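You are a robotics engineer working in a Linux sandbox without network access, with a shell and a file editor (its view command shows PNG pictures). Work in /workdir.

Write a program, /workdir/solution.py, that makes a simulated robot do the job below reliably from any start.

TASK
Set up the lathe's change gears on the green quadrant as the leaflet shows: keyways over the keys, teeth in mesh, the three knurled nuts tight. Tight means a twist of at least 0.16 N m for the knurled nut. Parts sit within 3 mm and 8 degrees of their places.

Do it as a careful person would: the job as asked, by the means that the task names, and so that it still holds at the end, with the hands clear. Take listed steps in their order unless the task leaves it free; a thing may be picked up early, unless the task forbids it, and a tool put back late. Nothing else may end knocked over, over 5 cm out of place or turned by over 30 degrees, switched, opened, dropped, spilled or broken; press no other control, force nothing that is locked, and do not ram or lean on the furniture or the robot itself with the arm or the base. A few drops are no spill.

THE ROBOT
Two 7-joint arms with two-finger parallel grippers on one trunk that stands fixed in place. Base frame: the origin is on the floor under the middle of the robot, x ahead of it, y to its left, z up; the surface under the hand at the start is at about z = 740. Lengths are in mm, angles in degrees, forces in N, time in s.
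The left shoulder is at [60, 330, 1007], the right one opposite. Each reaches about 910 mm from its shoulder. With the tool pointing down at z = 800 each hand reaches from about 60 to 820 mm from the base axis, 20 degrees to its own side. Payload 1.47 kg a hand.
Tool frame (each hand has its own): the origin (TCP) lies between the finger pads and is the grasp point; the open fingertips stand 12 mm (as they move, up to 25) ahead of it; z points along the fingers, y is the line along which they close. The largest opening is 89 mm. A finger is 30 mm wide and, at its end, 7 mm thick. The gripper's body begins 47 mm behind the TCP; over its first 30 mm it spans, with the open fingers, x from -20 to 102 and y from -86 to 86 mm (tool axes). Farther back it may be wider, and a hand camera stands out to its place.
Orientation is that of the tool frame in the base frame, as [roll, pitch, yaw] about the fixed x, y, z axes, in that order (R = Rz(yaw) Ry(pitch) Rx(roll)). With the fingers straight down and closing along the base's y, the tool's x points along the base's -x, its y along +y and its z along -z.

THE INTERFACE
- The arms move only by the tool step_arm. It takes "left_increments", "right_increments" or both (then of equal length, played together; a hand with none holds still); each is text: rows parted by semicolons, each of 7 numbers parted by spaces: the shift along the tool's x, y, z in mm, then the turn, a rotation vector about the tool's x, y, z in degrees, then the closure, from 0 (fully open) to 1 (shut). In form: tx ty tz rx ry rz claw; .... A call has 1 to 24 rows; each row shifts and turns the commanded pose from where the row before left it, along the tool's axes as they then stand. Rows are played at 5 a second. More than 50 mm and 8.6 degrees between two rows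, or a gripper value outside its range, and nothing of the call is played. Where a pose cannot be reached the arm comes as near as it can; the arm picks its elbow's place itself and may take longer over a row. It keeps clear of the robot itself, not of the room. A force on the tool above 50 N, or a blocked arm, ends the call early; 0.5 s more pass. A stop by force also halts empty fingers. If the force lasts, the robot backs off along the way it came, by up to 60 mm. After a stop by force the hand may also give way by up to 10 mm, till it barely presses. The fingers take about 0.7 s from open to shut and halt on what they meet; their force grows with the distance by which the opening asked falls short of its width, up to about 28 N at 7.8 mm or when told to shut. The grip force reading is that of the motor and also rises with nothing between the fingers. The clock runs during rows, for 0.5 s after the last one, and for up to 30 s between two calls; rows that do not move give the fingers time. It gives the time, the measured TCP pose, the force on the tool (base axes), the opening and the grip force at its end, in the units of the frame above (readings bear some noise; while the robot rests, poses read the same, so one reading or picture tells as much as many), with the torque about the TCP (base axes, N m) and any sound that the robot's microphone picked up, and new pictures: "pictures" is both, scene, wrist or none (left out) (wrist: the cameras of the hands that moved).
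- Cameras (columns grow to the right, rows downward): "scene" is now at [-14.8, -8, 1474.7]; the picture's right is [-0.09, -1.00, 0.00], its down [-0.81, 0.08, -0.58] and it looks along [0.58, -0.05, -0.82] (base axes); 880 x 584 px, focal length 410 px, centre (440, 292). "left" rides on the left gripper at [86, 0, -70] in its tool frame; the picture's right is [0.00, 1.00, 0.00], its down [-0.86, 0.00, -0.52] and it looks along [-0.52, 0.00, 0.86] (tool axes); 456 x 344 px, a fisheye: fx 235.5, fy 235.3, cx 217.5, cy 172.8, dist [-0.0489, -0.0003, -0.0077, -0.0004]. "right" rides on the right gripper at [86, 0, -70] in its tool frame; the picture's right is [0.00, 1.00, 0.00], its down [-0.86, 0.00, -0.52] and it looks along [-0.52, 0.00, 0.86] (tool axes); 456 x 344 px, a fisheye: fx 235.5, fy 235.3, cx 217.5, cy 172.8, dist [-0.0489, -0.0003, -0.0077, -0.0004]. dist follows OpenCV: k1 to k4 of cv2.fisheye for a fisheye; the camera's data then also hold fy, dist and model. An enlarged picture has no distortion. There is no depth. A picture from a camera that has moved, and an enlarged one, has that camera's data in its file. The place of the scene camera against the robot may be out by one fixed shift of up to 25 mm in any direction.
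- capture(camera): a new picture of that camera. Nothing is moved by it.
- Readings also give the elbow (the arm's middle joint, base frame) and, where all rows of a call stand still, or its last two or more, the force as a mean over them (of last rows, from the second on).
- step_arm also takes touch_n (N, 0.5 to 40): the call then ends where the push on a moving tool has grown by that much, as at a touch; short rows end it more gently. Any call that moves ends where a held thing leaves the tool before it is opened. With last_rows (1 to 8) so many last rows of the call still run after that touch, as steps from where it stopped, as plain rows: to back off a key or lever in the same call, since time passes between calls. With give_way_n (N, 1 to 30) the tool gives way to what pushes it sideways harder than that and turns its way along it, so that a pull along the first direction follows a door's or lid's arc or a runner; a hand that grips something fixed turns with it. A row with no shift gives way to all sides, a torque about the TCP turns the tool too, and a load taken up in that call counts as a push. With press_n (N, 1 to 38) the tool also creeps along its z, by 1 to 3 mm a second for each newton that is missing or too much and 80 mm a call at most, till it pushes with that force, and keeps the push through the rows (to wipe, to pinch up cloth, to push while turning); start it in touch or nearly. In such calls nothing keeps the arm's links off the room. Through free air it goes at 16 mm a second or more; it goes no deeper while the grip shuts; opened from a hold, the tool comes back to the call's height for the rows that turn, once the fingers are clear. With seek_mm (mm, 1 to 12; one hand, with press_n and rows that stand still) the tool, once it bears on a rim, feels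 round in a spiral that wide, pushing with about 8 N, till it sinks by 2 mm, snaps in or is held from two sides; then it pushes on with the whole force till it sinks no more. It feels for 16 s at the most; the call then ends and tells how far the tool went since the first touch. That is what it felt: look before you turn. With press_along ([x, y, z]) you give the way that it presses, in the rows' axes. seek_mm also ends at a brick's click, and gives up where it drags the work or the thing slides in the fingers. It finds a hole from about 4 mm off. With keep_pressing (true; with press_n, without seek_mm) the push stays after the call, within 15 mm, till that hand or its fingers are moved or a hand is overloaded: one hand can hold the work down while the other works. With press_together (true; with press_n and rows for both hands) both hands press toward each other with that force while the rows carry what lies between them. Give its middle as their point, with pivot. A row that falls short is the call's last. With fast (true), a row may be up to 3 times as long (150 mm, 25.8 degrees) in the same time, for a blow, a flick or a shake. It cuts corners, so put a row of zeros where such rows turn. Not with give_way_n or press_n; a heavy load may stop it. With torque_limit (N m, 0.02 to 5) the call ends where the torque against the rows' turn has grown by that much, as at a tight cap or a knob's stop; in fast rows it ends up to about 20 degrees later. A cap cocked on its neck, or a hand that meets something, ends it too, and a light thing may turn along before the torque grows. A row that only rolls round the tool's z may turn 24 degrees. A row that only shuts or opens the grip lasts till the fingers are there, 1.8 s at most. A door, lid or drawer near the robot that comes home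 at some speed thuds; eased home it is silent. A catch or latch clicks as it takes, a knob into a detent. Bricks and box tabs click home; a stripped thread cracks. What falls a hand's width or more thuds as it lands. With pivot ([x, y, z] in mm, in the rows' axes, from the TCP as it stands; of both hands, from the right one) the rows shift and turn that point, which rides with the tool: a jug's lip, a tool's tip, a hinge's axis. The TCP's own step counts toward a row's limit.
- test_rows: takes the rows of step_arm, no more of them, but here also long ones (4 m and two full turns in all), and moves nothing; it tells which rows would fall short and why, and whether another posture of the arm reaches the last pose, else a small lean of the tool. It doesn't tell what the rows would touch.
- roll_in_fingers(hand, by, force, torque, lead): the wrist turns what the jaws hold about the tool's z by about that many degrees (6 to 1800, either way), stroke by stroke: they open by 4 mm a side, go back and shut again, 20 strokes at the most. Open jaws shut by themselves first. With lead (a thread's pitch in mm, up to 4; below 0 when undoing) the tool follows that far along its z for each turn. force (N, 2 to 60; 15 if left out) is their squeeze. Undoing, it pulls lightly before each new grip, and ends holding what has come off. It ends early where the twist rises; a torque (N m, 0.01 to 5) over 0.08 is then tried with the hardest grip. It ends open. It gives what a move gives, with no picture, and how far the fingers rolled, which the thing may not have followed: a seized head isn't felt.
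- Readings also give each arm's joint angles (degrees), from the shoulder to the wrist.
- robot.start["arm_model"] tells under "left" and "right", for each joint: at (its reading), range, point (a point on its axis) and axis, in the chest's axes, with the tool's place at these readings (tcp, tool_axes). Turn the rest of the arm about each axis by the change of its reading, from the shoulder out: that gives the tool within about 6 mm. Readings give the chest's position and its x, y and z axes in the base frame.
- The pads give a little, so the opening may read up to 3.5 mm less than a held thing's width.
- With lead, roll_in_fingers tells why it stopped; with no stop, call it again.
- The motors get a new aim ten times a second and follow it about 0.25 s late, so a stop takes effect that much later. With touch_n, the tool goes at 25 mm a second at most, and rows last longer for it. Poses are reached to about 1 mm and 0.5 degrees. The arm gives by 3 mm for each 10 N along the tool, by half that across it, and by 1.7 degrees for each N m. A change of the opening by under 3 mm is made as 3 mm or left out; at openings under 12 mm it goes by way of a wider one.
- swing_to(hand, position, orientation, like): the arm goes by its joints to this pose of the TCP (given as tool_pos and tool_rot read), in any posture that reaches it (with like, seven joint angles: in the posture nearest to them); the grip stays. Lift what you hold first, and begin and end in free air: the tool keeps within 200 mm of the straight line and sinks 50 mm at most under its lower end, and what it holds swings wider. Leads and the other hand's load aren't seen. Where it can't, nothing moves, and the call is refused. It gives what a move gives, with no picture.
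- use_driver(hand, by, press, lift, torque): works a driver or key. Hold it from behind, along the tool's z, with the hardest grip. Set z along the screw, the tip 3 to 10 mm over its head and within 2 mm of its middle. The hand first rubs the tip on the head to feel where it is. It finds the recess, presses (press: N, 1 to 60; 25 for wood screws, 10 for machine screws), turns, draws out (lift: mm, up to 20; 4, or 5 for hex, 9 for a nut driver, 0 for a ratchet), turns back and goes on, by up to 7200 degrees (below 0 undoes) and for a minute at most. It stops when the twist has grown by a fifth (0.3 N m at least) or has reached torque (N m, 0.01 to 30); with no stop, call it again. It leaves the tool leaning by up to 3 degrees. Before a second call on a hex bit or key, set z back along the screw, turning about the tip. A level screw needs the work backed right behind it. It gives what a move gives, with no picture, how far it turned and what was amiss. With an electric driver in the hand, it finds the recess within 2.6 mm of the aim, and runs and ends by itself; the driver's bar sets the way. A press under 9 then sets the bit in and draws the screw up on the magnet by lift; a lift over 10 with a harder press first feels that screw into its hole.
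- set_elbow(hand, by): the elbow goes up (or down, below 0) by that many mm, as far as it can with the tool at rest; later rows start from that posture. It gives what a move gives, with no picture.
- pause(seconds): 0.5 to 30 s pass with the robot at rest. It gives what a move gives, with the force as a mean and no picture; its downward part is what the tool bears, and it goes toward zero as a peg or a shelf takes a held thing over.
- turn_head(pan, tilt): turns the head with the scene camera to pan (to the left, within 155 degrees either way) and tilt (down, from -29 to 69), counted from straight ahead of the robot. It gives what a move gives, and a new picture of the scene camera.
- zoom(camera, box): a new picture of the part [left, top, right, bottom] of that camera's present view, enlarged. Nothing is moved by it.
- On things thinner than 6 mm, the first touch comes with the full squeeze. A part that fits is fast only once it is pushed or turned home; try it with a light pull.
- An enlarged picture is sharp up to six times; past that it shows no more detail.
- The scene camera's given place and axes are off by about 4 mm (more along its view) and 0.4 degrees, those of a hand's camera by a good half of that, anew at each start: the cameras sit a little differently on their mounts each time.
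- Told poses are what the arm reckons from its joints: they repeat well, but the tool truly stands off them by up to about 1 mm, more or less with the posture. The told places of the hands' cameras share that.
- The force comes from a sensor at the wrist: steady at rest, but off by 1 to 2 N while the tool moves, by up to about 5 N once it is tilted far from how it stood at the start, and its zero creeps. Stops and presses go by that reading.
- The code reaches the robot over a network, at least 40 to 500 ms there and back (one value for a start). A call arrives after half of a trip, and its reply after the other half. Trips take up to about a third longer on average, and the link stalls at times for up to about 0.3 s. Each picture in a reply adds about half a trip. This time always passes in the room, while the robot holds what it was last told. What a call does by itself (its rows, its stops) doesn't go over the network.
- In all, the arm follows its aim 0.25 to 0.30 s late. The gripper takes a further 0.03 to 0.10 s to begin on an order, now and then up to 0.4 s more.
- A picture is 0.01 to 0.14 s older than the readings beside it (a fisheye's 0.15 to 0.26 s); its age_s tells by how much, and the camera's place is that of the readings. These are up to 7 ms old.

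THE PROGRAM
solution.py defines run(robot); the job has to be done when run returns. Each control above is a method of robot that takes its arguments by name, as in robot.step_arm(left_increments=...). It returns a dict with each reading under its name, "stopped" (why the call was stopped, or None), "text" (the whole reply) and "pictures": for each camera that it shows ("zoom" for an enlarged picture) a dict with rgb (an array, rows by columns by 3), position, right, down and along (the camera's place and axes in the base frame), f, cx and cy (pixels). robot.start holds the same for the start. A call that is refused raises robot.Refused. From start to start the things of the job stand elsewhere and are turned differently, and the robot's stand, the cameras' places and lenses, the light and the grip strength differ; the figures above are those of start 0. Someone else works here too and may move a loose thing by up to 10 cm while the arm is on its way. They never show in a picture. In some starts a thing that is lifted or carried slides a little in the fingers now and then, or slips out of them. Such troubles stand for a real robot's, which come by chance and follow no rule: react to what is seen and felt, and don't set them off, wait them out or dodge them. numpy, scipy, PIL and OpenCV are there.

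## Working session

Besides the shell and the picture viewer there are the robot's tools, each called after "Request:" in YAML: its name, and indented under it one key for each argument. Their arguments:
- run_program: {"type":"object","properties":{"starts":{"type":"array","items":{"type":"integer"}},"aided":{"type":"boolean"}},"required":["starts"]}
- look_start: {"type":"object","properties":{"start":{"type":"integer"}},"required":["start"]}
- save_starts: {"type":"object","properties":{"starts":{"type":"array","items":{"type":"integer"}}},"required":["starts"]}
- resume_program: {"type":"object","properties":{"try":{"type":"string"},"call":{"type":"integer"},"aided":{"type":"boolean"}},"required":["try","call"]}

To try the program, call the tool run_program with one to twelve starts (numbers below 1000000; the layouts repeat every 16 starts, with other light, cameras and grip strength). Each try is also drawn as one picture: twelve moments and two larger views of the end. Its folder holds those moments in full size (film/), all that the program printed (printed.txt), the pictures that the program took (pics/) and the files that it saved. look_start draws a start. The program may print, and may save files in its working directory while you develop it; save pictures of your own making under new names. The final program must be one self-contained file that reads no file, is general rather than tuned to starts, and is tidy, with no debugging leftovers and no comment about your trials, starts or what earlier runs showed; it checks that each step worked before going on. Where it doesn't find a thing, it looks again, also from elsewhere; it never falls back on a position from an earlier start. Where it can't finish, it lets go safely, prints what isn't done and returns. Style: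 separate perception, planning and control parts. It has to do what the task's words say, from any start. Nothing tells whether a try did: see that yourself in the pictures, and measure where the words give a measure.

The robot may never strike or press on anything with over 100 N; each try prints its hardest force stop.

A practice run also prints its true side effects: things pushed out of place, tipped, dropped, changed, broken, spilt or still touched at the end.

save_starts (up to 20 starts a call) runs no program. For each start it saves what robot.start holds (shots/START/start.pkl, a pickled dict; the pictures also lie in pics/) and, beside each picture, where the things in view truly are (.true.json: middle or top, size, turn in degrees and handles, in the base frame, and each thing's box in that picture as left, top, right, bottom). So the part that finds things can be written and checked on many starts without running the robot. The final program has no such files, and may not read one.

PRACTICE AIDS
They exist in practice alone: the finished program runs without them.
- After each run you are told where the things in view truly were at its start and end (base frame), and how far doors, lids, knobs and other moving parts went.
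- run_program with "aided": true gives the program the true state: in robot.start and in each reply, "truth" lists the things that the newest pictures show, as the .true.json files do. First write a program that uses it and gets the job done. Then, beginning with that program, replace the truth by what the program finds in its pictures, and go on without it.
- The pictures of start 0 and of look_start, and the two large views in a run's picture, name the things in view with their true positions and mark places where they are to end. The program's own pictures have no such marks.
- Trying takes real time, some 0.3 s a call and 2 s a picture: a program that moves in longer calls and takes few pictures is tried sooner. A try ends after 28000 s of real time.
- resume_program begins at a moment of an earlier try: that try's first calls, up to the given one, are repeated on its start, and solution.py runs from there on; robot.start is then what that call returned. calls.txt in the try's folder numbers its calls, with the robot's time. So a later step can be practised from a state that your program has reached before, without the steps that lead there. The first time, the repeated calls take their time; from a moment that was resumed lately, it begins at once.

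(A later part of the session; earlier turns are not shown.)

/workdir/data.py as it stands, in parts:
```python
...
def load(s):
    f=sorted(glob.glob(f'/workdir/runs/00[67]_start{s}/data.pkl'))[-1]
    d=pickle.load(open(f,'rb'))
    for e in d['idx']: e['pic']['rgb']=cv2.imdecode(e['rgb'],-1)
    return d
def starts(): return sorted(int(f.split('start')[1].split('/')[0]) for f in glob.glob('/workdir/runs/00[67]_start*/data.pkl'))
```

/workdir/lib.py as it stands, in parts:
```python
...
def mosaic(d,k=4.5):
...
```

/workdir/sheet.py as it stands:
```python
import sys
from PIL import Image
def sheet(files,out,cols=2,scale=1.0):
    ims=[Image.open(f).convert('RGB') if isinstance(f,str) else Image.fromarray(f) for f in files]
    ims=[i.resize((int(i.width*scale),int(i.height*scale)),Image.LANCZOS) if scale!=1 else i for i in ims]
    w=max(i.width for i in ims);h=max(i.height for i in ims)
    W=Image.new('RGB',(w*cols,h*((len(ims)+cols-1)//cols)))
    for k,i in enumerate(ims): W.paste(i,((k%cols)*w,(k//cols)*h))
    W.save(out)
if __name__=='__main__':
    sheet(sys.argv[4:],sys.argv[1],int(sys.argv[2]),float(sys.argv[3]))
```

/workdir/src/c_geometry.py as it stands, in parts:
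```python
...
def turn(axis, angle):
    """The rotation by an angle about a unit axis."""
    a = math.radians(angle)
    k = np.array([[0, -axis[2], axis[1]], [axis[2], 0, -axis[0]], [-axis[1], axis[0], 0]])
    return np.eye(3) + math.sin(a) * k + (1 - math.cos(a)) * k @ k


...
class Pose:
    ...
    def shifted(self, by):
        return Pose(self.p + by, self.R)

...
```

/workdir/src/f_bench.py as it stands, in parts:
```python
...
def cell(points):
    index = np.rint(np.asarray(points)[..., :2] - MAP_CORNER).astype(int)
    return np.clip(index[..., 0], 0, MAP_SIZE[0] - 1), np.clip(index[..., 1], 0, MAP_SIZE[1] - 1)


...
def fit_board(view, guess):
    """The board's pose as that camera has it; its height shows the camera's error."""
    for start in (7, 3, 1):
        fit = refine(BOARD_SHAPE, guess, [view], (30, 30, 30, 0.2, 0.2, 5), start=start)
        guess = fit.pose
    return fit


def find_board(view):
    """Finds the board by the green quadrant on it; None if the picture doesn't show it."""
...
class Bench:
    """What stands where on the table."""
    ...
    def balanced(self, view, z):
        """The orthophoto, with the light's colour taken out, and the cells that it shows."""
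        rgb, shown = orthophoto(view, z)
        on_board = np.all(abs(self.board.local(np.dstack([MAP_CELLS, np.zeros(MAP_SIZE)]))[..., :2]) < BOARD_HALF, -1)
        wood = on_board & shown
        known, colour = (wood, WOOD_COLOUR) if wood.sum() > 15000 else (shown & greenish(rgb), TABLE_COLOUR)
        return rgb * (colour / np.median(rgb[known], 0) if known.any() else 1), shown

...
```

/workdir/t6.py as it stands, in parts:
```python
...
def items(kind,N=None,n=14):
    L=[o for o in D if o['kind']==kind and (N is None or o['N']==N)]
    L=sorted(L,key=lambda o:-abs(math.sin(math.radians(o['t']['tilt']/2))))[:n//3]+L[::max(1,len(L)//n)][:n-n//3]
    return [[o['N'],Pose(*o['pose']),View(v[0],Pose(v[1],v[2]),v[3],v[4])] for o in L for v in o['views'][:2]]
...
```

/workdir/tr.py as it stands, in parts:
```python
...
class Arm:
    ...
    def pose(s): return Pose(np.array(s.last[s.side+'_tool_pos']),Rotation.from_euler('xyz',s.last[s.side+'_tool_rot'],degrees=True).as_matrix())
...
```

```bash
cd /workdir; cat lib.py; cat tr.py; cat t9.py; cat data.py
```

```text
import glob,pickle,sys,time
for f in sorted(glob.glob('/workdir/src/*.py')): exec(compile(open(f).read(),f,'exec'))
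np.set_printoptions(precision=2,suppress=True,linewidth=200)
KIND={'keyed bush':BUSH,'knurled nut':NUT,'small steel gear':STEEL_GEAR,'large iron gear':IRON_GEAR,'white nylon gear':WHITE_GEAR,'blue nylon gear':BLUE_GEAR,'spacer collar':COLLAR}
def draw(shape,pose,view,im=None,k=2,col=(255,0,255)):
    if im is None: im=cv2.resize(view.rgb,None,fx=k,fy=k,interpolation=cv2.INTER_CUBIC)
    for u in shape.edges(pose,view)[1]: cv2.circle(im,tuple(np.rint((u+.5)*k-.5).astype(int)),1,col,-1)
    return im
def save(name,im): cv2.imwrite(name+'.png',im[...,::-1])
def mosaic(d,k=4.5):
    sc=[e for e in d['idx'] if e['tag']=='scene'][0]['pic']; T=[e['pic'] for e in d['idx'] if e['tag']=='tile']
    f=sc['f']*k; c=np.array([sc['cx'],sc['cy']])*k; size=(int(880*k),int(584*k)); out=cv2.resize(sc['rgb'],size,interpolation=cv2.INTER_CUBIC); base=out.copy()
    for t in T:
        s=f/t['f']; M=np.array([[s,0,c[0]-.5-s*(t['cx']-.5)],[0,s,c[1]-.5-s*(t['cy']-.5)]])
        g=cv2.warpAffine(base,M,(880,584),flags=cv2.WARP_INVERSE_MAP).mean((0,1))/t['rgb'].mean((0,1))
        cv2.warpAffine(np.clip(t['rgb']*g,0,255).astype(np.uint8),M,size,out,cv2.INTER_LINEAR,cv2.BORDER_TRANSPARENT)
    return View(out,told_camera(sc),f,c-.5),View.of(sc)
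import sys
for f in 'a_head c_geometry d_fit e_shapes h_chain'.split(): exec(open('/workdir/src/%s.py'%f).read())
import pickle
np.set_printoptions(precision=2,suppress=True,linewidth=200)
GE={n:gear_shape(n) for n in (16,20,24,27)}
FING=lambda w: np.interp(w,[0,18,31,44,62,88.8],[24,24.9,24.7,23.5,20.5,12.2])
class Arm:
    def __init__(s,robot,side):
        s.robot,s.side=robot,side; s.chain=Chain(robot.start,side); s.last=robot.start; s.aim=s.pose; s.closure=max(0,1-s.width/88.8) if s.width<80 else 0
        s.lens=pickle.load(open('/workdir/shots/0/start.pkl','rb'))['pictures'][side] if side not in robot.start['pictures'] else robot.start['pictures'][side]
        s.mount=Pose(np.array([86,0,-70.]),Rotation.from_matrix(np.array([[0,1,0],[-.8565,0,-.5163],[-.5163,0,.8565]]).T).as_matrix()); s.fix=Pose(np.zeros(3))
    @property
    def pose(s): return Pose(np.array(s.last[s.side+'_tool_pos']),Rotation.from_euler('xyz',s.last[s.side+'_tool_rot'],degrees=True).as_matrix())
    @property
    def width(s): return s.last[s.side+'_grip_width']
    def st(s,tag):
        l=s.last;h=s.side; print('  ',tag,'t',l['time'],'aim',s.aim.p,'p',l[h+'_tool_pos'],'F',l[h+'_wrist_force'],'M',l[h+'_moment'],'w',l[h+'_grip_width'],l[h+'_grasp_force'],l['stopped'] or '',flush=True)
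    def call(s,name,**k):
        r=getattr(s.robot,name)(**k); s.last=r; return r
    def play(s,rows,**k):
        for i in range(0,len(rows),24):
            r=s.call('step_arm',**{s.side+'_increments':';'.join(' '.join('%.4f'%v for v in x) for x in rows[i:i+24])},**k)
            if r['stopped']: break
        return r
    def move(s,*stops,step=30,rest=1,**k):
        rows=[];at=s.aim; first=at
        for to in stops:
            rv=turn_vector(at.R.T@to.R); n=max(1,math.ceil(max(np.linalg.norm(to.p-at.p)/step,np.linalg.norm(rv)/8)))
            rows+=[[*((at.R@turn_by(rv*i/n)).T@(to.p-at.p)/n),*(rv/n),s.closure] for i in range(n)]; at=to
        r=s.play(rows+[[0]*6+[s.closure]]*rest,**k); s.aim=at
        if r['stopped']:
            u=unit(at.p-first.p); s.aim=Pose(first.p+u*(u@(s.pose.p-first.p)),at.R) if 'touch_n' in k else s.pose
            print('   STOP',r['stopped'])
        return r
    def grip(s,w):
        s.closure=min(1,max(0,1-w/88.8)); return s.play([[0]*6+[s.closure]])
    def swing(s,pose):
        q=s.chain.solve(pose)
        s.call('swing_to',hand=s.side,position=[float(v) for v in pose.p],orientation=[float(v) for v in Rotation.from_matrix(pose.R).as_euler('xyz',degrees=True)],like=[float(v) for v in q]); s.aim=pose
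        s.play([[0]*6+[s.closure]])
    def look(s,P,span):
        q=(s.pose@s.mount@s.fix).local(P); r=math.hypot(*q[:2]); t=math.atan2(r,q[2]); L=s.lens
        u=np.array([L['cx'],L['cy']])+L['f']*t*(1+L['dist'][0]*t*t)*q[:2]/r; w=max(38,L['f']*span/np.linalg.norm(q)); h=w*344/456
        r=s.robot.zoom(camera=s.side,box=[float(v) for v in(u[0]-w,u[1]-h,u[0]+w,u[1]+h)]); p=r['pictures']['zoom']; s.truth=r.get('truth')
        v=View.of(p,told_camera(p)@s.fix); v.tool=told_camera(p)@s.mount.inverse()
        return v
def draw(shape,pose,view,im=None,k=2,col=(255,0,255)):
    if im is None: im=cv2.resize(view.rgb,None,fx=k,fy=k,interpolation=cv2.INTER_CUBIC)
    for u in shape.edges(pose,view)[1]: cv2.circle(im,tuple(np.rint((u+.5)*k-.5).astype(int)),1,col,-1)
    return im
def save(name,im): cv2.imwrite(name+'.png',im[...,::-1])
def calibrate(a,q):
    obs=[]
    for hd,off,z in ((180,[20,0],845),(270,[20,0],845),(90,[20,0],845),(180,[20,0],950)) if a.side=='right' else ((180,[0,0],845),(270,[20,30],845),(90,[20,-30],845),(180,[0,0],950)):
        R=pointing_down(hd); a.swing(Pose(np.r_[q[:2],z]-R@[*off,0],R)); v=a.look(np.r_[q[:2],790],60)
        for dy in (43.25,0,-44.25):
            g=np.array([q[0],q[1]+dy,800])
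            if not v.inside(v.project(g),25): continue
            f=refine(STUD,search(STUD,[Pose(g-34*Z)],v,9,keep=1,grain=0.35)[0],[v],(5,5,.01,.1,.1,.1),which='round',start=0.6)
            if f.quality>0.3: obs.append((v,dy,v.project(f.pose.p+34*Z)))
    def res(x):
        r=[]
        for v,dy,u in obs:
            cam=v.camera@Pose(x[:3],turn_by(x[3:6])); P=np.r_[x[6:8],800]+dy*level(90+x[8]); qq=cam.local(P); r+=list((v.centre+v.f*qq[:2]/qq[2]-u)/v.scale(P)/0.15)
        return np.r_[r,x[:3]/3,x[3:6]/0.3]
    o=optimize.least_squares(res,np.r_[np.zeros(6),q[:2],0],loss='soft_l1'); x=o.x; a.fix=Pose(x[:3],turn_by(x[3:6]))
    print('cal',a.side,len(obs),x,'max %.2f'%(abs(o.fun[:-6]).max()*.15))
    a.studs=[np.r_[x[6:8],766]+dy*level(90+x[8]) for dy in(43.25,0,-44.25)]
def resumed(robot,side,closure=1):
    if 'arm_model' not in robot.start: robot.start['arm_model']=pickle.load(open('/workdir/shots/0/start.pkl','rb'))['arm_model']
    a=Arm(robot,side); a.closure=closure; return a
def screens(a,v): v.screens=[(v.tool@Pose(np.array([0,sg*(a.width/2+7),FING(a.width)-30])),np.array([15.5,6.5,30.5])) for sg in(1,-1)]
exec(open('lib.py').read())
from data import *
from sheet import sheet
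ims=[]
for s in starts():
    d=load(s); v,w=mosaic(d); q=np.array([t for t in d['truth'] if t['name']=='gear quadrant'][0]['centre']); t0=time.time()
    b=find_board(w); f=fit_board(v,b); true=np.array([q[0]+25,q[1],754]); v.camera=v.camera.shifted(true-f.pose.p); B=Bench(Pose(true,turn(Z,f.pose.heading)))
    B.map_table(v); t1=time.time(); B.loose=find_parts(v,B,list(KIND.values())); out=[];bad=[]
    T=[t for t in d['truth'] if t['name'] in KIND]
    for p in B.loose:
        m=[t for t in T if KIND[t['name']] is p.kind and np.linalg.norm(p.middle-t['centre'])<20]
        if m: T.remove(m[0]); out.append('%s %.2f e%.0f%s'%(p.kind.name[:2],p.score,np.linalg.norm(p.middle-m[0]['centre']),'' if abs(p.pose.tilt-m[0]['tilt'])<15 else ' TILT%.0f/%d'%(p.pose.tilt,m[0]['tilt'])))
        else: bad.append('%s %.2f %s'%(p.kind.name[:2],p.score,B.board.local(p.middle)[:2].round()))
    print(s,(b.p-f.pose.p).round(),'q %.2f t %.1f %.1f'%(f.quality,t1-t0,time.time()-t1),'|'.join(out),'\n    FALSE',bad,'MISSED',[(t['name'],t['centre']) for t in T])
    ims.append((cv2.applyColorMap(np.clip((B.heights()-740)*2.4+10*B.table,0,255).astype(np.uint8),cv2.COLORMAP_TURBO))[::-1,::-1,::-1])
sheet(ims[:6],'my/a.png',3,0.4)
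import pickle,glob,cv2,numpy as np
def load(s):
    f=sorted(glob.glob(f'/workdir/runs/00[67]_start{s}/data.pkl'))[-1]
    d=pickle.load(open(f,'rb'))
    for e in d['idx']: e['pic']['rgb']=cv2.imdecode(e['rgb'],-1)
    return d
def starts(): return sorted(int(f.split('start')[1].split('/')[0]) for f in glob.glob('/workdir/runs/00[67]_start*/data.pkl'))
```

```bash
cd /workdir; cat collect1.py; cat sheet.py; ls runs; ls runs/009_start0 | head -30; cat solution.py
```

```text
import sys; sys.path.insert(0,'/workdir')
from dev import *
import json
def run(robot):
    sys.stdout=open('log.txt','w')
    d=D(robot); idx=[]; truth=list(robot.start['truth']); K={h:Kin(robot.start,h) for h in('left','right')}
    def sw(h,p,R):
        r=swing(d,h,p,R)
        if r: d.play(h,[[0]*7])
        return r
    def note(tag,h,z,**k):
        idx.append(dict(tag=tag,hand=h,pic={a:b for a,b in z.items() if a!='rgb'},pose=d.pose(h),n=len(idx),rgb=z['rgb'],**k))
    def park(h): sw(h,[400,370 if h=='left' else -370,1060],down(90 if h=='left' else -90))
    park('left'); park('right')
    r=d.call('turn_head',pan=-3,tilt=52); sc=r['pictures']['scene']; note('scene','right',sc); truth=r['truth']+[t for t in truth if t['name']=='gear quadrant']
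    q=np.array([t for t in truth if t['name']=='gear quadrant'][0]['centre'])
    for dx in (-95,125):
        for dy in (-260,-20,220):
            pts=[[q[0]+dx+a,q[1]+dy+b,750] for a in(-130,130) for b in(-140,140)]
            u=project(sc,pts); b=[*u.min(0),*u.max(0)]
            r=d.call('zoom',camera='scene',box=[float(v) for v in b]); note('tile','right',r['pictures']['zoom'])
    def ok(h,p,R):
        qq,e=K[h].ik(p,R); return e<1 and abs(qq[6])<170 and qq[3]>33
    for h in ('left','right'):
        for yaw,off,z in ((0,[20,0],845),(90,[20,0],845),(-90,[20,0],845),(0,[20,0],950)) if h=='right' else ((0,[0,0],845),(90,[20,30],845),(-90,[20,-30],845),(0,[0,0],950)):
            R=down(yaw); p=np.array([q[0],q[1],z])-R@[off[0],off[1],0]
            if not ok(h,p,R): print('skip',h,yaw); continue
            if sw(h,p,R): note('studs',h,d.zoom(h,[q[0],q[1],790],w=210 if z<900 else 130))
        for t in truth:
            if t['name'] not in('keyed bush','knurled nut') and not (t['name'].endswith('gear') and robot.start['time']==0 and q[1]==-20): continue
            c=np.array(t['centre'])
            if (c[1]>q[1]/2)!=(h=='left'): continue
            for side in (-35,35):
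                done=False
                for back,tilt in ((-10,0),(30,0),(40,-12),(60,-20)):
                    for yaw in (0,40,90) if h=='left' else (0,-40,-90):
                        R=down(yaw,tilt); p=np.array([c[0]-back,c[1],845])+R@[0,side,0]
                        if not done and ok(h,p,R) and sw(h,p,R):
                            done=True; note('part',h,d.zoom(h,c,w=90 if t['size'][0]<30 else 120),thing=t)
        park(h)
    import cv2
    for e in idx: e['rgb']=cv2.imencode('.png',e['rgb'])[1]
    pickle.dump(dict(idx=idx,truth=truth,start={k:v for k,v in robot.start.items() if k!='pictures'}),open('data.pkl','wb'))
import sys
from PIL import Image
def sheet(files,out,cols=2,scale=1.0):
    ims=[Image.open(f).convert('RGB') if isinstance(f,str) else Image.fromarray(f) for f in files]
    ims=[i.resize((int(i.width*scale),int(i.height*scale)),Image.LANCZOS) if scale!=1 else i for i in ims]
    w=max(i.width for i in ims);h=max(i.height for i in ims)
    W=Image.new('RGB',(w*cols,h*((len(ims)+cols-1)//cols)))
    for k,i in enumerate(ims): W.paste(i,((k%cols)*w,(k//cols)*h))
    W.save(out)
if __name__=='__main__':
    sheet(sys.argv[4:],sys.argv[1],int(sys.argv[2]),float(sys.argv[3]))
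002_start3
003_start0
004_start3
005_start3
006_start16
006_start18
006_start19
006_start21
006_start23
006_start24
006_start25
006_start26
006_start28
006_start29
006_start30
006_start31
007_start18
007_start19
007_start23
007_start28
007_start29
007_start31
008_start0
009_start0
010_start0
011_start0
012_start0
013_start0
01a.png
01b.png
01c.png
01d.png
01e.png
02a.png
02b.png
02c.png
02d.png
02e.png
03a.png
03b.png
03c.png
03d.png
03e.png
04a.png
04b.png
04c.png
04d.png
04e.png
05a.png
05b.png
05c.png
05d.png
05e.png
06a.png
06b.png
06c.png
06d.png
06e.png
import sys; exec(open('/workdir/tr.py').read())
def run(robot):
    sys.stdout=open('log.txt','w',buffering=1)
    a=resumed(robot,'right'); a.aim=Pose(np.array([540.29,23.34,838.24]),pointing_down(90)); a.fix=Pose(np.array([-1.51,.16,3.03]),turn_by([-.17,0,0]))
    def pr(off,tag=''):
        l=a.last; print(tag,l['time'],'foot %.1f'%(a.pose.p[2]-off),l['right_tool_pos'][:2],l['right_tool_rot'],l['right_wrist_force'],l['right_moment'],l['right_grip_width'],l['stopped'],{k:v for k,v in l.items() if not k.startswith(('left','right','chest','text','truth','time','stopped','head','pict'))})
    def tr(n):
        v=a.look(np.array([540,23,785]),26); save(n,v.rgb); print([(u['centre'],u['yaw'],u['tilt']) for u in a.truth if abs(u['centre'][0]-540)<5 and abs(u['centre'][1]-23)<5])
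    a.move(a.aim.shifted([-.9,0,-18]),step=6,rest=2)
    a.move(a.aim.shifted(-Z*8),step=2,touch_n=3); pr(26.24,'touch')
    for f in (6,9,11):
        a.play([[0]*6+[1]]*12,press_n=f,give_way_n=1); pr(26.24,f)
    a.play([[0]*6+[1]]*3); pr(26.24,'still'); a.aim=a.pose
    tr('x1'); a.grip(46); pr(26.24,'open'); a.move(Pose(np.array([540,23.3,835]),a.aim.R)); a.grip(22); a.swing(Pose(np.array([540,23.3,835]),pointing_down(170)))
    a.move(a.aim.shifted(-Z*30),step=3,touch_n=3); pr(34.9,'touch')
    for f in (10,15,20,25,30,35,38):
        a.play([[0]*6+[a.closure]]*12,press_n=f,give_way_n=1); pr(34.9,f)
    a.play([[0]*6+[a.closure]]*3); pr(34.9,'still'); a.aim=a.pose
    tr('x3'); a.move(a.aim.shifted(Z*50)); pr(34.9,'up'); print(a.aim.p); tr('x4')
```

View /workdir/my/a.png

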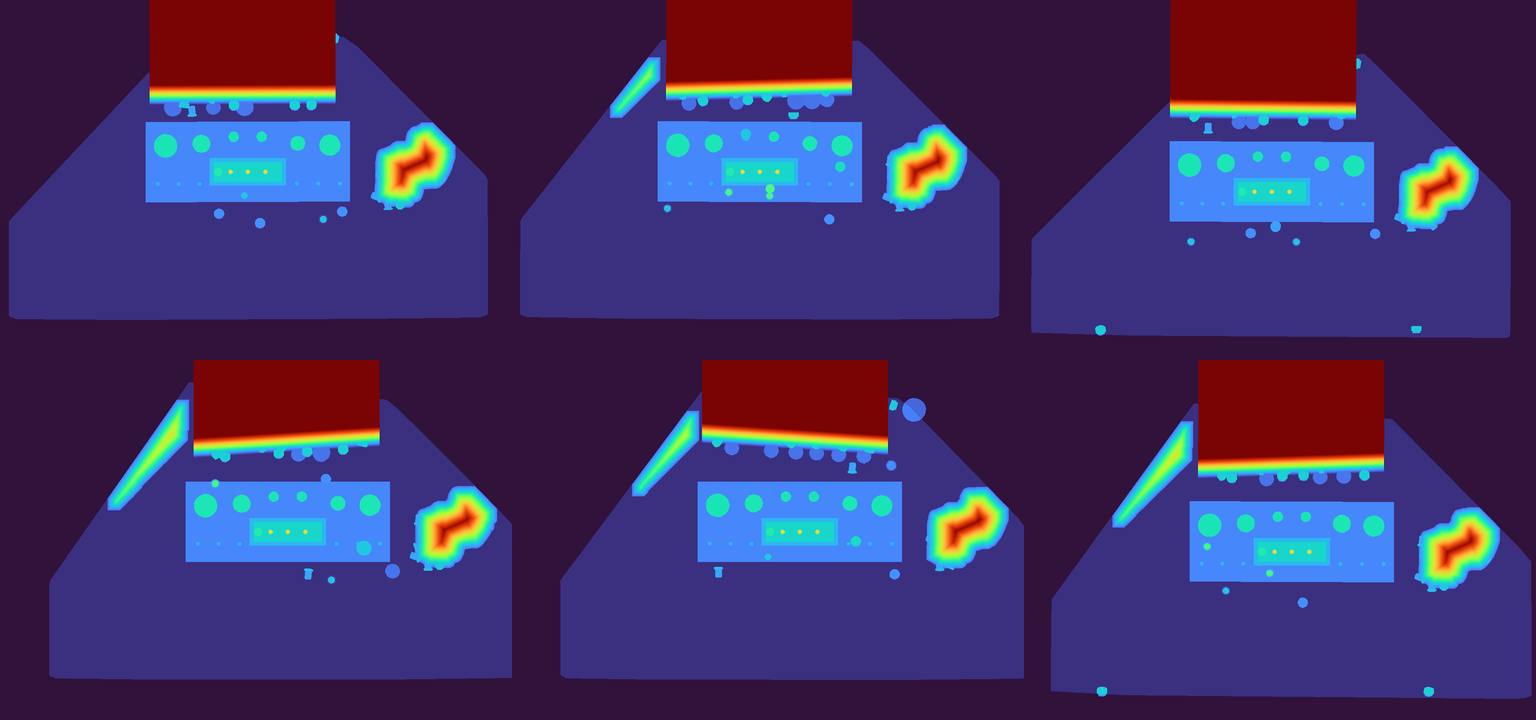

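View /workdir/start0/pics/000_scene.png

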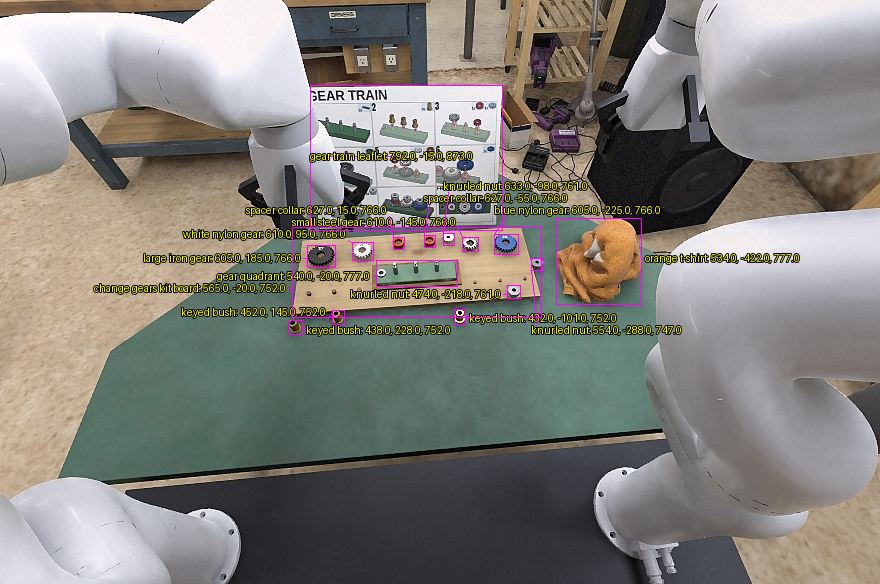

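```bash
cd /workdir; cat > t10.py <<'E'
import json,glob
for s in range(16):
    T=json.load(open(sorted(glob.glob(f'shots/{s}/pics/*scene.true.json'))[0]))
    T=T if isinstance(T,list) else T.get('things',T)
    q=[t for t in T if t['name']=='gear quadrant'][0]['centre']; b=(q[0]+25,q[1])
    print(s,b,' '.join('%s(%d,%d,%d%s)'%(t['name'][6] if t['name'][0]=='k' and t['name'][1]=='e' else 'n',t['centre'][0]-b[0],t['centre'][1]-b[1],t['centre'][2],(' t%d y%d'%(t['tilt'],t['yaw']) if t.get('tilt',0)>4 else '')) for t in T if t['name'] in('keyed bush','knurled nut')), '| rings',' '.join('%d,%d,%d'%(t['centre'][0]-b[0],t['centre'][1]-b[1],t['centre'][2]) for t in T if 'collar' in t['name']))
E
python3 t10.py; cat > t11.py <<'E'
exec(open('lib.py').read())
from data import *
from sheet import sheet
ims=[]
for s in starts():
    d=load(s); v,w=mosaic(d); q=np.array([t for t in d['truth'] if t['name']=='gear quadrant'][0]['centre'])
    b=find_board(w); f=fit_board(v,b); true=np.array([q[0]+25,q[1],754]); v.camera=v.camera.shifted(true-f.pose.p); B=Bench(Pose(true,turn(Z,f.pose.heading)))
    rgb,sh=B.balanced(v,BOARD_TOP); i,j=cell(true)
    ims.append(np.clip(rgb[i-190:i+200,j-340:j+320][::-1,::-1],0,255).astype(np.uint8))
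print(starts())
sheet(ims[:9],'my/a.png',3,0.95)
E
python3 t11.py
```

```text
0 (565.0, -20.0) b(-127,248,752) b(-113,165,752) b(-133,-81,752) n(-91,-198,761) n(68,-78,761) n(-11,-268,747) | rings 62,35,766 62,-35,766
1 (565.0, -120.0) b(-85,249,766) b(-133,19,752) b(-86,86,766) n(-98,-176,761) n(-69,145,761) n(-9,-141,761) | rings 62,35,766 62,-35,766
2 (615.0, -20.0) b(127,139,750 t99 y76) b(-96,9,766) b(-145,-188,752) n(-130,72,747) n(-154,-30,747) n(-126,-235,747) | rings 62,35,766 62,-35,766
3 (615.0, -20.0) b(-77,77,766) b(-118,230,752) b(-86,-25,766) n(115,-84,752 t90 y92) n(-12,-201,761) n(-144,-174,747) | rings 62,35,766 62,-35,766
4 (615.0, -20.0) b(-118,-24,752) b(-72,205,766) b(-128,-167,752) n(-122,-273,747) n(-41,-239,761) n(-140,-217,747) | rings 62,35,766 62,-35,766
5 (615.0, -20.0) b(97,149,766) b(-116,-77,752) b(-133,-14,752) n(-99,34,761) n(-149,-123,747) n(91,-143,761) | rings 62,35,766 62,-35,766
6 (615.0, -20.0) b(-89,210,766) b(-119,168,752) b(-132,113,752) n(79,-270,747) n(-117,-84,747) n(-132,-198,747) | rings 62,35,766 62,-35,766
7 (565.0, -20.0) b(-151,201,752) b(-150,-62,752) b(132,159,749 t98 y118) n(-113,-10,750 t19 y59) n(-129,52,747) n(-129,-259,747) | rings 62,35,766 62,-35,766
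8 (615.0, -120.0) b(-131,-51,749 t98 y97) b(-146,-109,752) b(95,181,766) n(-75,-186,761) n(91,-91,761) n(-130,-255,747) | rings 62,35,766 62,-35,766
9 (615.0, -120.0) b(-99,80,766) b(-126,203,749 t99 y-82) b(134,-131,750 t99 y80) n(-131,-237,747) n(-49,-140,761) n(140,-228,747 t180 y62) | rings 62,35,766 62,-35,766
10 (565.0, -70.0) b(-80,55,766) b(-13,211,766) b(-124,164,752) n(-16,-119,761) n(-153,-28,747) n(-112,-279,747) | rings 62,35,766 62,-35,766
11 (615.0, -120.0) b(-32,230,766) b(-92,159,766) b(-145,-99,752) n(-26,-246,761) n(-77,5,761) n(-99,51,761) | rings 62,35,766 62,-35,766
12 (665.0, -70.0) b(-120,22,752) b(-94,141,766) b(-79,91,766) n(-113,-179,747) n(122,-88,752 t90 y95) n(-116,-262,747) | rings 62,35,766 62,-35,766
13 (665.0, -20.0) b(-142,240,752) b(-137,148,752) b(-123,50,749 t99 y-100) n(-136,-161,747) n(114,-84,752 t58 y100) n(-86,-281,747) | rings 62,35,766 62,-35,766
14 (615.0, -120.0) b(-74,200,766) b(94,113,766) b(-89,128,766) n(-114,-9,752 t90 y91) n(-131,-279,747) n(114,-149,753 t90 y83) | rings 62,35,766 62,-35,766
15 (615.0, -20.0) b(-132,60,752) b(70,-79,766) b(130,141,749 t99 y82) n(-85,-45,761) n(87,-298,747 t180 y130) n(-96,-228,761) | rings 62,35,766 62,-35,766
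[18, 19, 23, 24, 25, 26, 28, 29, 30, 31]
```

View /workdir/my/a.png

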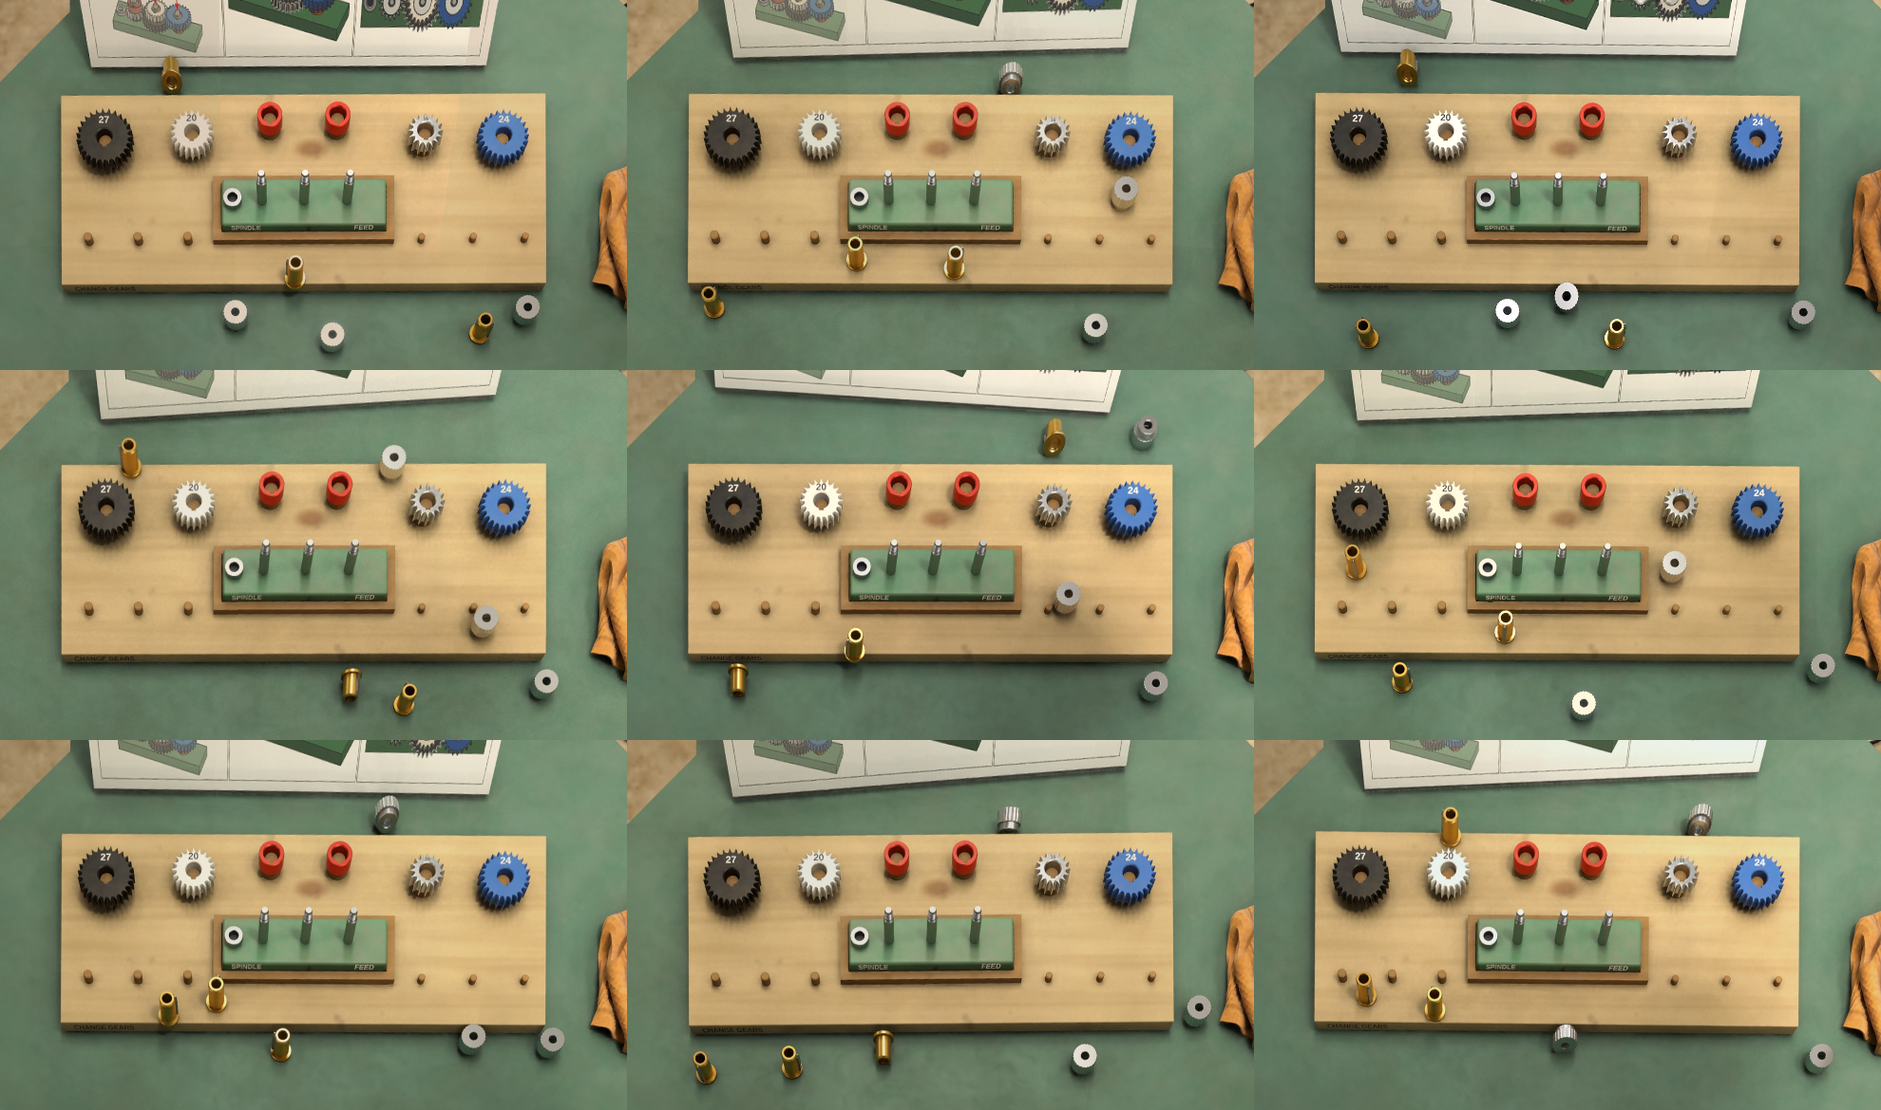

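```bash
cd /workdir; python3 -c "
import pickle
s=pickle.load(open('shots/0/start.pkl','rb'))
m=s['arm_model']['right']
for k in m: print(k,m[k])
print([k for k in s]); print({k:v for k,v in s['pictures']['right'].items() if k!='rgb'})
"; for r in 011 012 013; do echo == $r; cut -c1-230 runs/${r}_start0/log.txt | head -24; done; ls runs/009_start0/film runs/009_start0 | head -40
```

```text
at [-87.3, -25.54, 67.26, 105.22, 23.5, 85.63, 155.89]
range [[-175.0, 175.0], [-116.0, 118.0], [-175.0, 175.0], [-3.0, 181.0], [-175.0, 175.0], [-95.0, 178.0], [-175.0, 175.0]]
point [[60.0, -330.0, 0.0], [60.0, -330.0, 0.0], [54.0, -203.8, 264.4], [103.3, -219.8, 273.1], [432.5, -333.3, 318.0], [432.5, -333.3, 318.0], [501.9, -364.4, 221.0]]
axis [[0.0, 0.0, 1.0], [0.9989, 0.0471, 0.0], [-0.0203, 0.4307, 0.9023], [0.3469, 0.8494, -0.3976], [0.9101, -0.4073, -0.076], [0.4085, 0.9128, 0.0], [0.0002, -0.0001, -1.0]]
slides [False, False, False, False, False, False, False]
tcp [502.0, -364.4, 71.2]
tool_axes [[-1.0, -0.0001, -0.0002], [-0.0001, 1.0, -0.0001], [0.0002, -0.0001, -1.0]]
['stopped', 'text', 'time', 'left_tool_pos', 'left_tool_rot', 'left_wrist_force', 'left_moment', 'left_grip_width', 'left_grasp_force', 'left_joint angles', 'left_elbow', 'right_tool_pos', 'right_tool_rot', 'right_wrist_force', 'right_moment', 'right_grip_width', 'right_grasp_force', 'right_joint angles', 'right_elbow', 'chest position', 'chest axes', 'head pan, tilt', 'pictures', 'arm_model']
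{'position': array([ 416.8, -364.1, 1148.2]), 'right': array([ 7.e-04,  1.e+00, -6.e-04]), 'down': array([ 8.564e-01, -3.000e-04,  5.164e-01]), 'along': array([ 5.164e-01, -8.000e-04, -8.564e-01]), 'f': 235.5, 'cx': 217.5, 'cy': 172.8, 'fy': 235.3, 'dist': array([-0.0489, -0.0003, -0.0077, -0.0004]), 'model': 'fisheye', 'age_s': 0.203}
== 011
0 -0.6 0 0 held [-0.07  0.15  0.19] tilt 0.1 q 0.71 bush [539.93  23.38 768.  ] hd 180.8 q 0.61
    err [-0.48  0.5   0.  ] then [0.32 0.   0.03]
   STOP stopped in row 6 (right hand): the force on the tool changed by as much as was asked; the commanded pose now lies on the row's line, as far along as the tool got
    foot [  0.16   0.53 788.17] [0.1, -0.1, 0.3] 182.7
1 -0.6 0 0 held [-0.06 -0.    0.19] tilt 0.9 q 0.72 bush [539.73  23.12 768.  ] hd 179.5 q 0.05
    err [-0.36  0.04  0.  ] then [ 0.44  0.84 -0.19]
   STOP stopped in row 6 (right hand): the force on the tool changed by as much as was asked; the commanded pose now lies on the row's line, as far along as the tool got
    foot [  0.55   0.11 787.8 ] [0.2, 0.3, 0.5] 193.4
2 -1.1 0 0 held [ 0.21  0.02 -0.14] tilt 0.8 q 0.72 bush [539.81  22.07 768.  ] hd 180.6 q 0.05
    err [-0.32  0.43  0.  ] then [-0.02 -0.57 -0.14]
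   STOP stopped in row 5 (right hand): the force on the tool changed by as much as was asked; the commanded pose now lies on the row's line, as far along as the tool got
    foot [ -0.2    0.66 789.64] [2.4, 1.8, -1.7] 203.6
3 -0.2 0 0 held [ 0.13 -0.01 -0.09] tilt 0.4 q 0.71 bush [540.52  23.38 768.  ] hd 183.0 q 0.58
    err [-0.14 -0.05  0.  ] then [-0.24  0.15 -0.63]
   STOP stopped in row 5 (right hand): the force on the tool changed by as much as was asked; the commanded pose now lies on the row's line, as far along as the tool got
    foot [  0.02  -0.47 789.93] [0.1, 0.2, -0.5] 213.5
4 -0.6 0.7 0 held [ 0.07 -0.01 -0.06] tilt 0.3 q 0.70 bush [540.06  23.21 768.  ] hd 187.3 q 0.58
    err [0.03 0.12 0.  ] then [ 0.03  0.32 -0.19]
   STOP stopped in row 5 (right hand): the force on the tool changed by as much as was asked; the commanded pose now lies on the row's line, as far along as the tool got
    foot [ -0.18   0.47 789.79] [0.0, -0.3, 0.0] 223.4
5 -0.6 -0.7 0 held [-0.02 -0.02  0.07] tilt 0.4 q 0.70 bush [540.3  23.6 768. ] hd 181.2 q 0.60
    err [0.58 0.05 0.  ] then [-0.62  0.05 -0.02]
   STOP stopped in row 5 (right hand): the force on the tool changed by as much as was asked; the commanded pose now lies on the row's line, as far along as the tool got
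    foot [  0.14  -0.75 789.92] [-0.1, -0.3, 0.3] 233.5
== 012
aim 793.0 foot 793.1 [539.4, 23.2] [179.7, 0.0, 90.6] [0.36, 0.0, -0.48] [0.02, 0.03, 0.0] 36.0 []
aim 792.0 foot 792.0 [539.3, 23.2] [179.7, 0.0, 90.6] [0.36, -0.16, -0.56] [0.04, 0.04, 0.0] 36.0 []
aim 791.0 foot 791.0 [539.4, 23.3] [179.7, 0.0, 90.6] [0.36, -0.14, -0.36] [0.04, 0.06, 0.0] 36.0 []
aim 790.0 foot 789.7 [539.4, 23.2] [179.7, 0.0, 90.6] [0.48, 0.02, -0.06] [0.03, 0.06, 0.0] 36.0 []
aim 789.0 foot 789.7 [539.5, 23.2] [179.7, 0.0, 90.6] [-0.2, -0.46, 1.95] [-0.02, 0.05, 0.0] 36.0 []
aim 788.0 foot 789.7 [539.5, 23.2] [179.7, 0.0, 90.6] [-0.71, -0.94, 4.12] [0.0, 0.08, 0.0] 36.0 []
aim 787.0 foot 789.2 [539.8, 23.4] [179.6, 0.0, 90.6] [-0.73, -1.04, 4.83] [0.0, 0.07, 0.0] 36.0 []
aim 786.0 foot 789.1 [539.8, 23.4] [179.6, -0.1, 90.6] [-0.28, 0.11, 4.96] [0.03, 0.09, 0.0] 36.0 []
aim 784.5 foot 788.5 [539.8, 23.8] [179.6, -0.1, 90.6] [-0.48, -0.05, 5.73] [0.03, 0.11, 0.0] 36.0 []
aim 783.0 foot 788.4 [539.9, 23.8] [179.6, -0.1, 90.6] [-1.96, -1.23, 8.61] [0.01, 0.11, 0.0] 36.0 []
aim 781.5 foot 788.4 [540.3, 24.0] [179.6, -0.1, 90.6] [-3.04, -2.05, 11.46] [0.0, 0.16, 0.01] 36.0 []
aim 780.0 foot 787.8 [540.3, 24.0] [179.5, -0.1, 90.6] [-2.31, -2.22, 12.16] [-0.03, 0.12, 0.0] 36.0 []
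aim 778.5 foot 786.2 [540.3, 24.1] [179.5, -0.1, 90.6] [-2.05, -1.97, 11.95] [-0.04, 0.16, -0.01] 36.0 []
aim 777.0 foot 786.2 [540.4, 24.2] [179.5, -0.1, 90.6] [-3.22, -3.0, 14.54] [-0.06, 0.16, -0.01] 36.0 []
[([540.0, 23.0, 780.0], -90.0, 0), ([541.0, 23.0, 791.0], -89.0, 0)]
[([540.0, 23.0, 780.0], -90.0, 0), ([540.0, 23.0, 791.0], -90.0, 0)]
   STOP stopped in row 8 (right hand): the force on the tool changed by as much as was asked; the commanded pose now lies on the row's line, as far along as the tool got
   touch t 211.5 aim [540.   23.3 821.7] p [540.4, 23.6, 821.7] F [0.3, -0.3, 0.3] M [0.01, 0.04, -0.01] w 18.9 0.0 stopped in row 8 (right hand): the force on the tool changed by as much as was asked; the commanded pose now lies 
aim 785.3 foot 786.7 [540.5, 23.9] [180.0, 0.2, 179.7] [0.31, -0.27, 2.0] [0.02, 0.03, -0.01] 18.9 []
aim 783.8 foot 786.7 [540.4, 23.9] [180.0, 0.2, 179.7] [-0.73, -0.94, 5.46] [-0.02, 0.09, 0.0] 18.9 []
aim 782.3 foot 786.7 [540.5, 23.8] [179.9, 0.2, 179.7] [-1.17, -0.59, 6.86] [-0.02, 0.1, -0.01] 18.9 []
aim 780.8 foot 786.7 [540.5, 23.9] [179.9, 0.4, 179.7] [-1.11, -1.19, 9.42] [-0.02, 0.09, -0.01] 18.9 []
aim 779.3 foot 786.6 [540.5, 24.0] [179.9, 0.4, 179.7] [-1.68, -1.67, 10.89] [-0.05, 0.11, -0.01] 19.2 []
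aim 777.8 foot 786.4 [540.6, 24.2] [179.9, 0.4, 179.7] [-3.03, -2.66, 13.92] [-0.1, 0.12, 0.0] 19.5 []
== 013
   STOP stopped in row 5 (right hand): the force on the tool changed by as much as was asked; the commanded pose now lies on the row's line, as far along as the tool got
touch 178.7 foot 787.9 [539.7, 23.5] [179.7, 0.0, 90.6] [0.3, 0.0, 0.1] [0.04, 0.01, 0.0] 36.0 stopped in row 5 (right hand): the force on the tool changed by as much as was asked; the commanded pose now lies on the row's line, as
6 181.9 foot 787.8 [540.0, 23.6] [179.5, -0.1, 90.6] [0.2, 0.0, 5.5] [-0.03, 0.1, 0.0] 36.0 None {}
9 185.2 foot 787.8 [540.0, 23.6] [179.5, 0.0, 90.6] [0.1, 0.1, 8.9] [0.01, 0.02, 0.0] 36.0 None {}
11 188.5 foot 787.7 [540.0, 23.7] [179.5, 0.0, 90.6] [-0.6, -0.4, 10.4] [-0.01, 0.04, -0.01] 36.0 None {}
still 190.0 foot 787.7 [540.0, 23.7] [179.5, 0.0, 90.6] [-0.1, -0.5, 10.4] [0.01, 0.1, 0.0] 36.0 None {}
[([540.0, 23.0, 780.0], -90.0, 0), ([540.0, 23.0, 793.0], -89.0, 0)]
open 192.5 foot 787.7 [539.7, 23.4] [179.5, 0.0, 90.6] [0.5, -0.1, -0.1] [0.01, 0.08, 0.0] 45.9 None {}
   STOP stopped in row 6 (right hand): the force on the tool changed by as much as was asked; the commanded pose now lies on the row's line, as far along as the tool got
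touch 200.5 foot 787.9 [540.4, 23.6] [-179.9, -0.1, 170.0] [0.4, -0.2, 0.4] [0.0, 0.09, 0.0] 22.0 stopped in row 6 (right hand): the force on the tool changed by as much as was asked; the commanded pose now lies on the row's line,
10 203.7 foot 787.5 [540.9, 23.8] [179.8, 0.3, 170.0] [-0.6, -0.4, 10.0] [-0.03, 0.09, -0.01] 22.0 None {}
15 206.9 foot 786.2 [541.3, 24.1] [179.5, 0.2, 170.0] [0.6, -0.8, 14.7] [0.0, 0.09, 0.0] 22.3 None {}
20 210.1 foot 783.9 [541.3, 24.3] [179.7, 0.2, 170.0] [0.2, -0.8, 20.0] [0.0, 0.13, 0.0] 22.9 None {}
25 213.3 foot 771.0 [541.2, 23.9] [179.6, 0.2, 170.0] [-0.4, -0.4, 21.6] [0.01, 0.15, 0.0] 22.9 None {}
30 216.6 foot 771.0 [541.2, 23.3] [-179.9, 0.2, 170.0] [0.3, -0.5, 30.4] [0.0, 0.11, -0.03] 19.5 None {}
35 219.7 foot 771.0 [541.1, 22.9] [179.9, 0.1, 170.0] [1.2, 0.2, 35.5] [0.14, 0.06, -0.01] 20.1 None {}
38 223.0 foot 771.0 [541.1, 22.9] [179.9, 0.2, 170.0] [1.2, -0.3, 38.2] [0.05, 0.06, 0.01] 20.1 None {}
still 224.4 foot 771.0 [541.0, 22.9] [179.9, 0.2, 170.0] [1.5, -0.6, 38.2] [0.11, 0.1, 0.01] 20.1 None {}
[([540.0, 23.0, 780.0], -90.0, 0), ([540.0, 24.0, 776.0], -89.0, 0)]
   STOP stopped in row 3 (right hand): the held thing left the tool; the commanded pose is now the measured one
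up 226.4 foot 790.3 [531.3, 19.7] [-179.1, -1.3, 170.3] [1.4, 1.7, -0.7] [0.04, 0.06, 0.0] 23.6 stopped in row 3 (right hand): the held thing left the tool; the commanded pose is now the measured one {}
[531.3  19.7 825.2]
[([540.0, 22.0, 791.0], -34.0, 3), ([540.0, 23.0, 787.0], -34.0, 3)]
runs/009_start0:
01a.png
01b.png
01c.png
01d.png
01e.png
02a.png
02b.png
02c.png
02d.png
02e.png
03a.png
03b.png
03c.png
03d.png
03e.png
04a.png
04b.png
04c.png
04d.png
04e.png
05a.png
05b.png
05c.png
05d.png
05e.png
06a.png
06b.png
06c.png
06d.png
06e.png
07a.png
07b.png
07c.png
07d.png
07e.png
08a.png
08b.png
08c.png
08d.png
```

```bash
cd /workdir; ls runs/002_start3/pics | head -50; ls my | head -80
```

```text
000_left.json
000_left.png
000_right.json
000_right.png
000_scene.json
000_scene.png
001_scene.json
001_scene.png
002_zoom.json
002_zoom.png
003_zoom.json
003_zoom.png
004_zoom.json
004_zoom.png
005_zoom.json
005_zoom.png
006_zoom.json
006_zoom.png
007_zoom.json
007_zoom.png
008_zoom.json
008_zoom.png
009_zoom.json
009_zoom.png
a.png
b.png
bush.png
cal.pkl
fits.pkl
gear.png
nut.png
sheet0.png
sheet1.png
sheet2.png
sheet3.png
stud.png
```

```bash
cd /workdir; ls runs/009_start0/film; ls runs/009_start0/*.png | tail -5; python3 -c "
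from PIL import Image
import glob
f=sorted(glob.glob('runs/009_start0/film/*'))
print(Image.open(f[0]).size)
from sheet import sheet
sheet([f[3],f[6],f[9],f[11]],'my/a.png',2,1.0)"
```

```text
00_0s.png
01_31s.png
02_60s.png
03_78s.png
04_101s.png
05_129s.png
06_161s.png
07_202s.png
08_255s.png
09_298s.png
10_485s.png
11_679s.png
runs/009_start0/12c.png
runs/009_start0/12d.png
runs/009_start0/12e.png
runs/009_start0/film.png
runs/009_start0/leaf.png
(640, 400)
```

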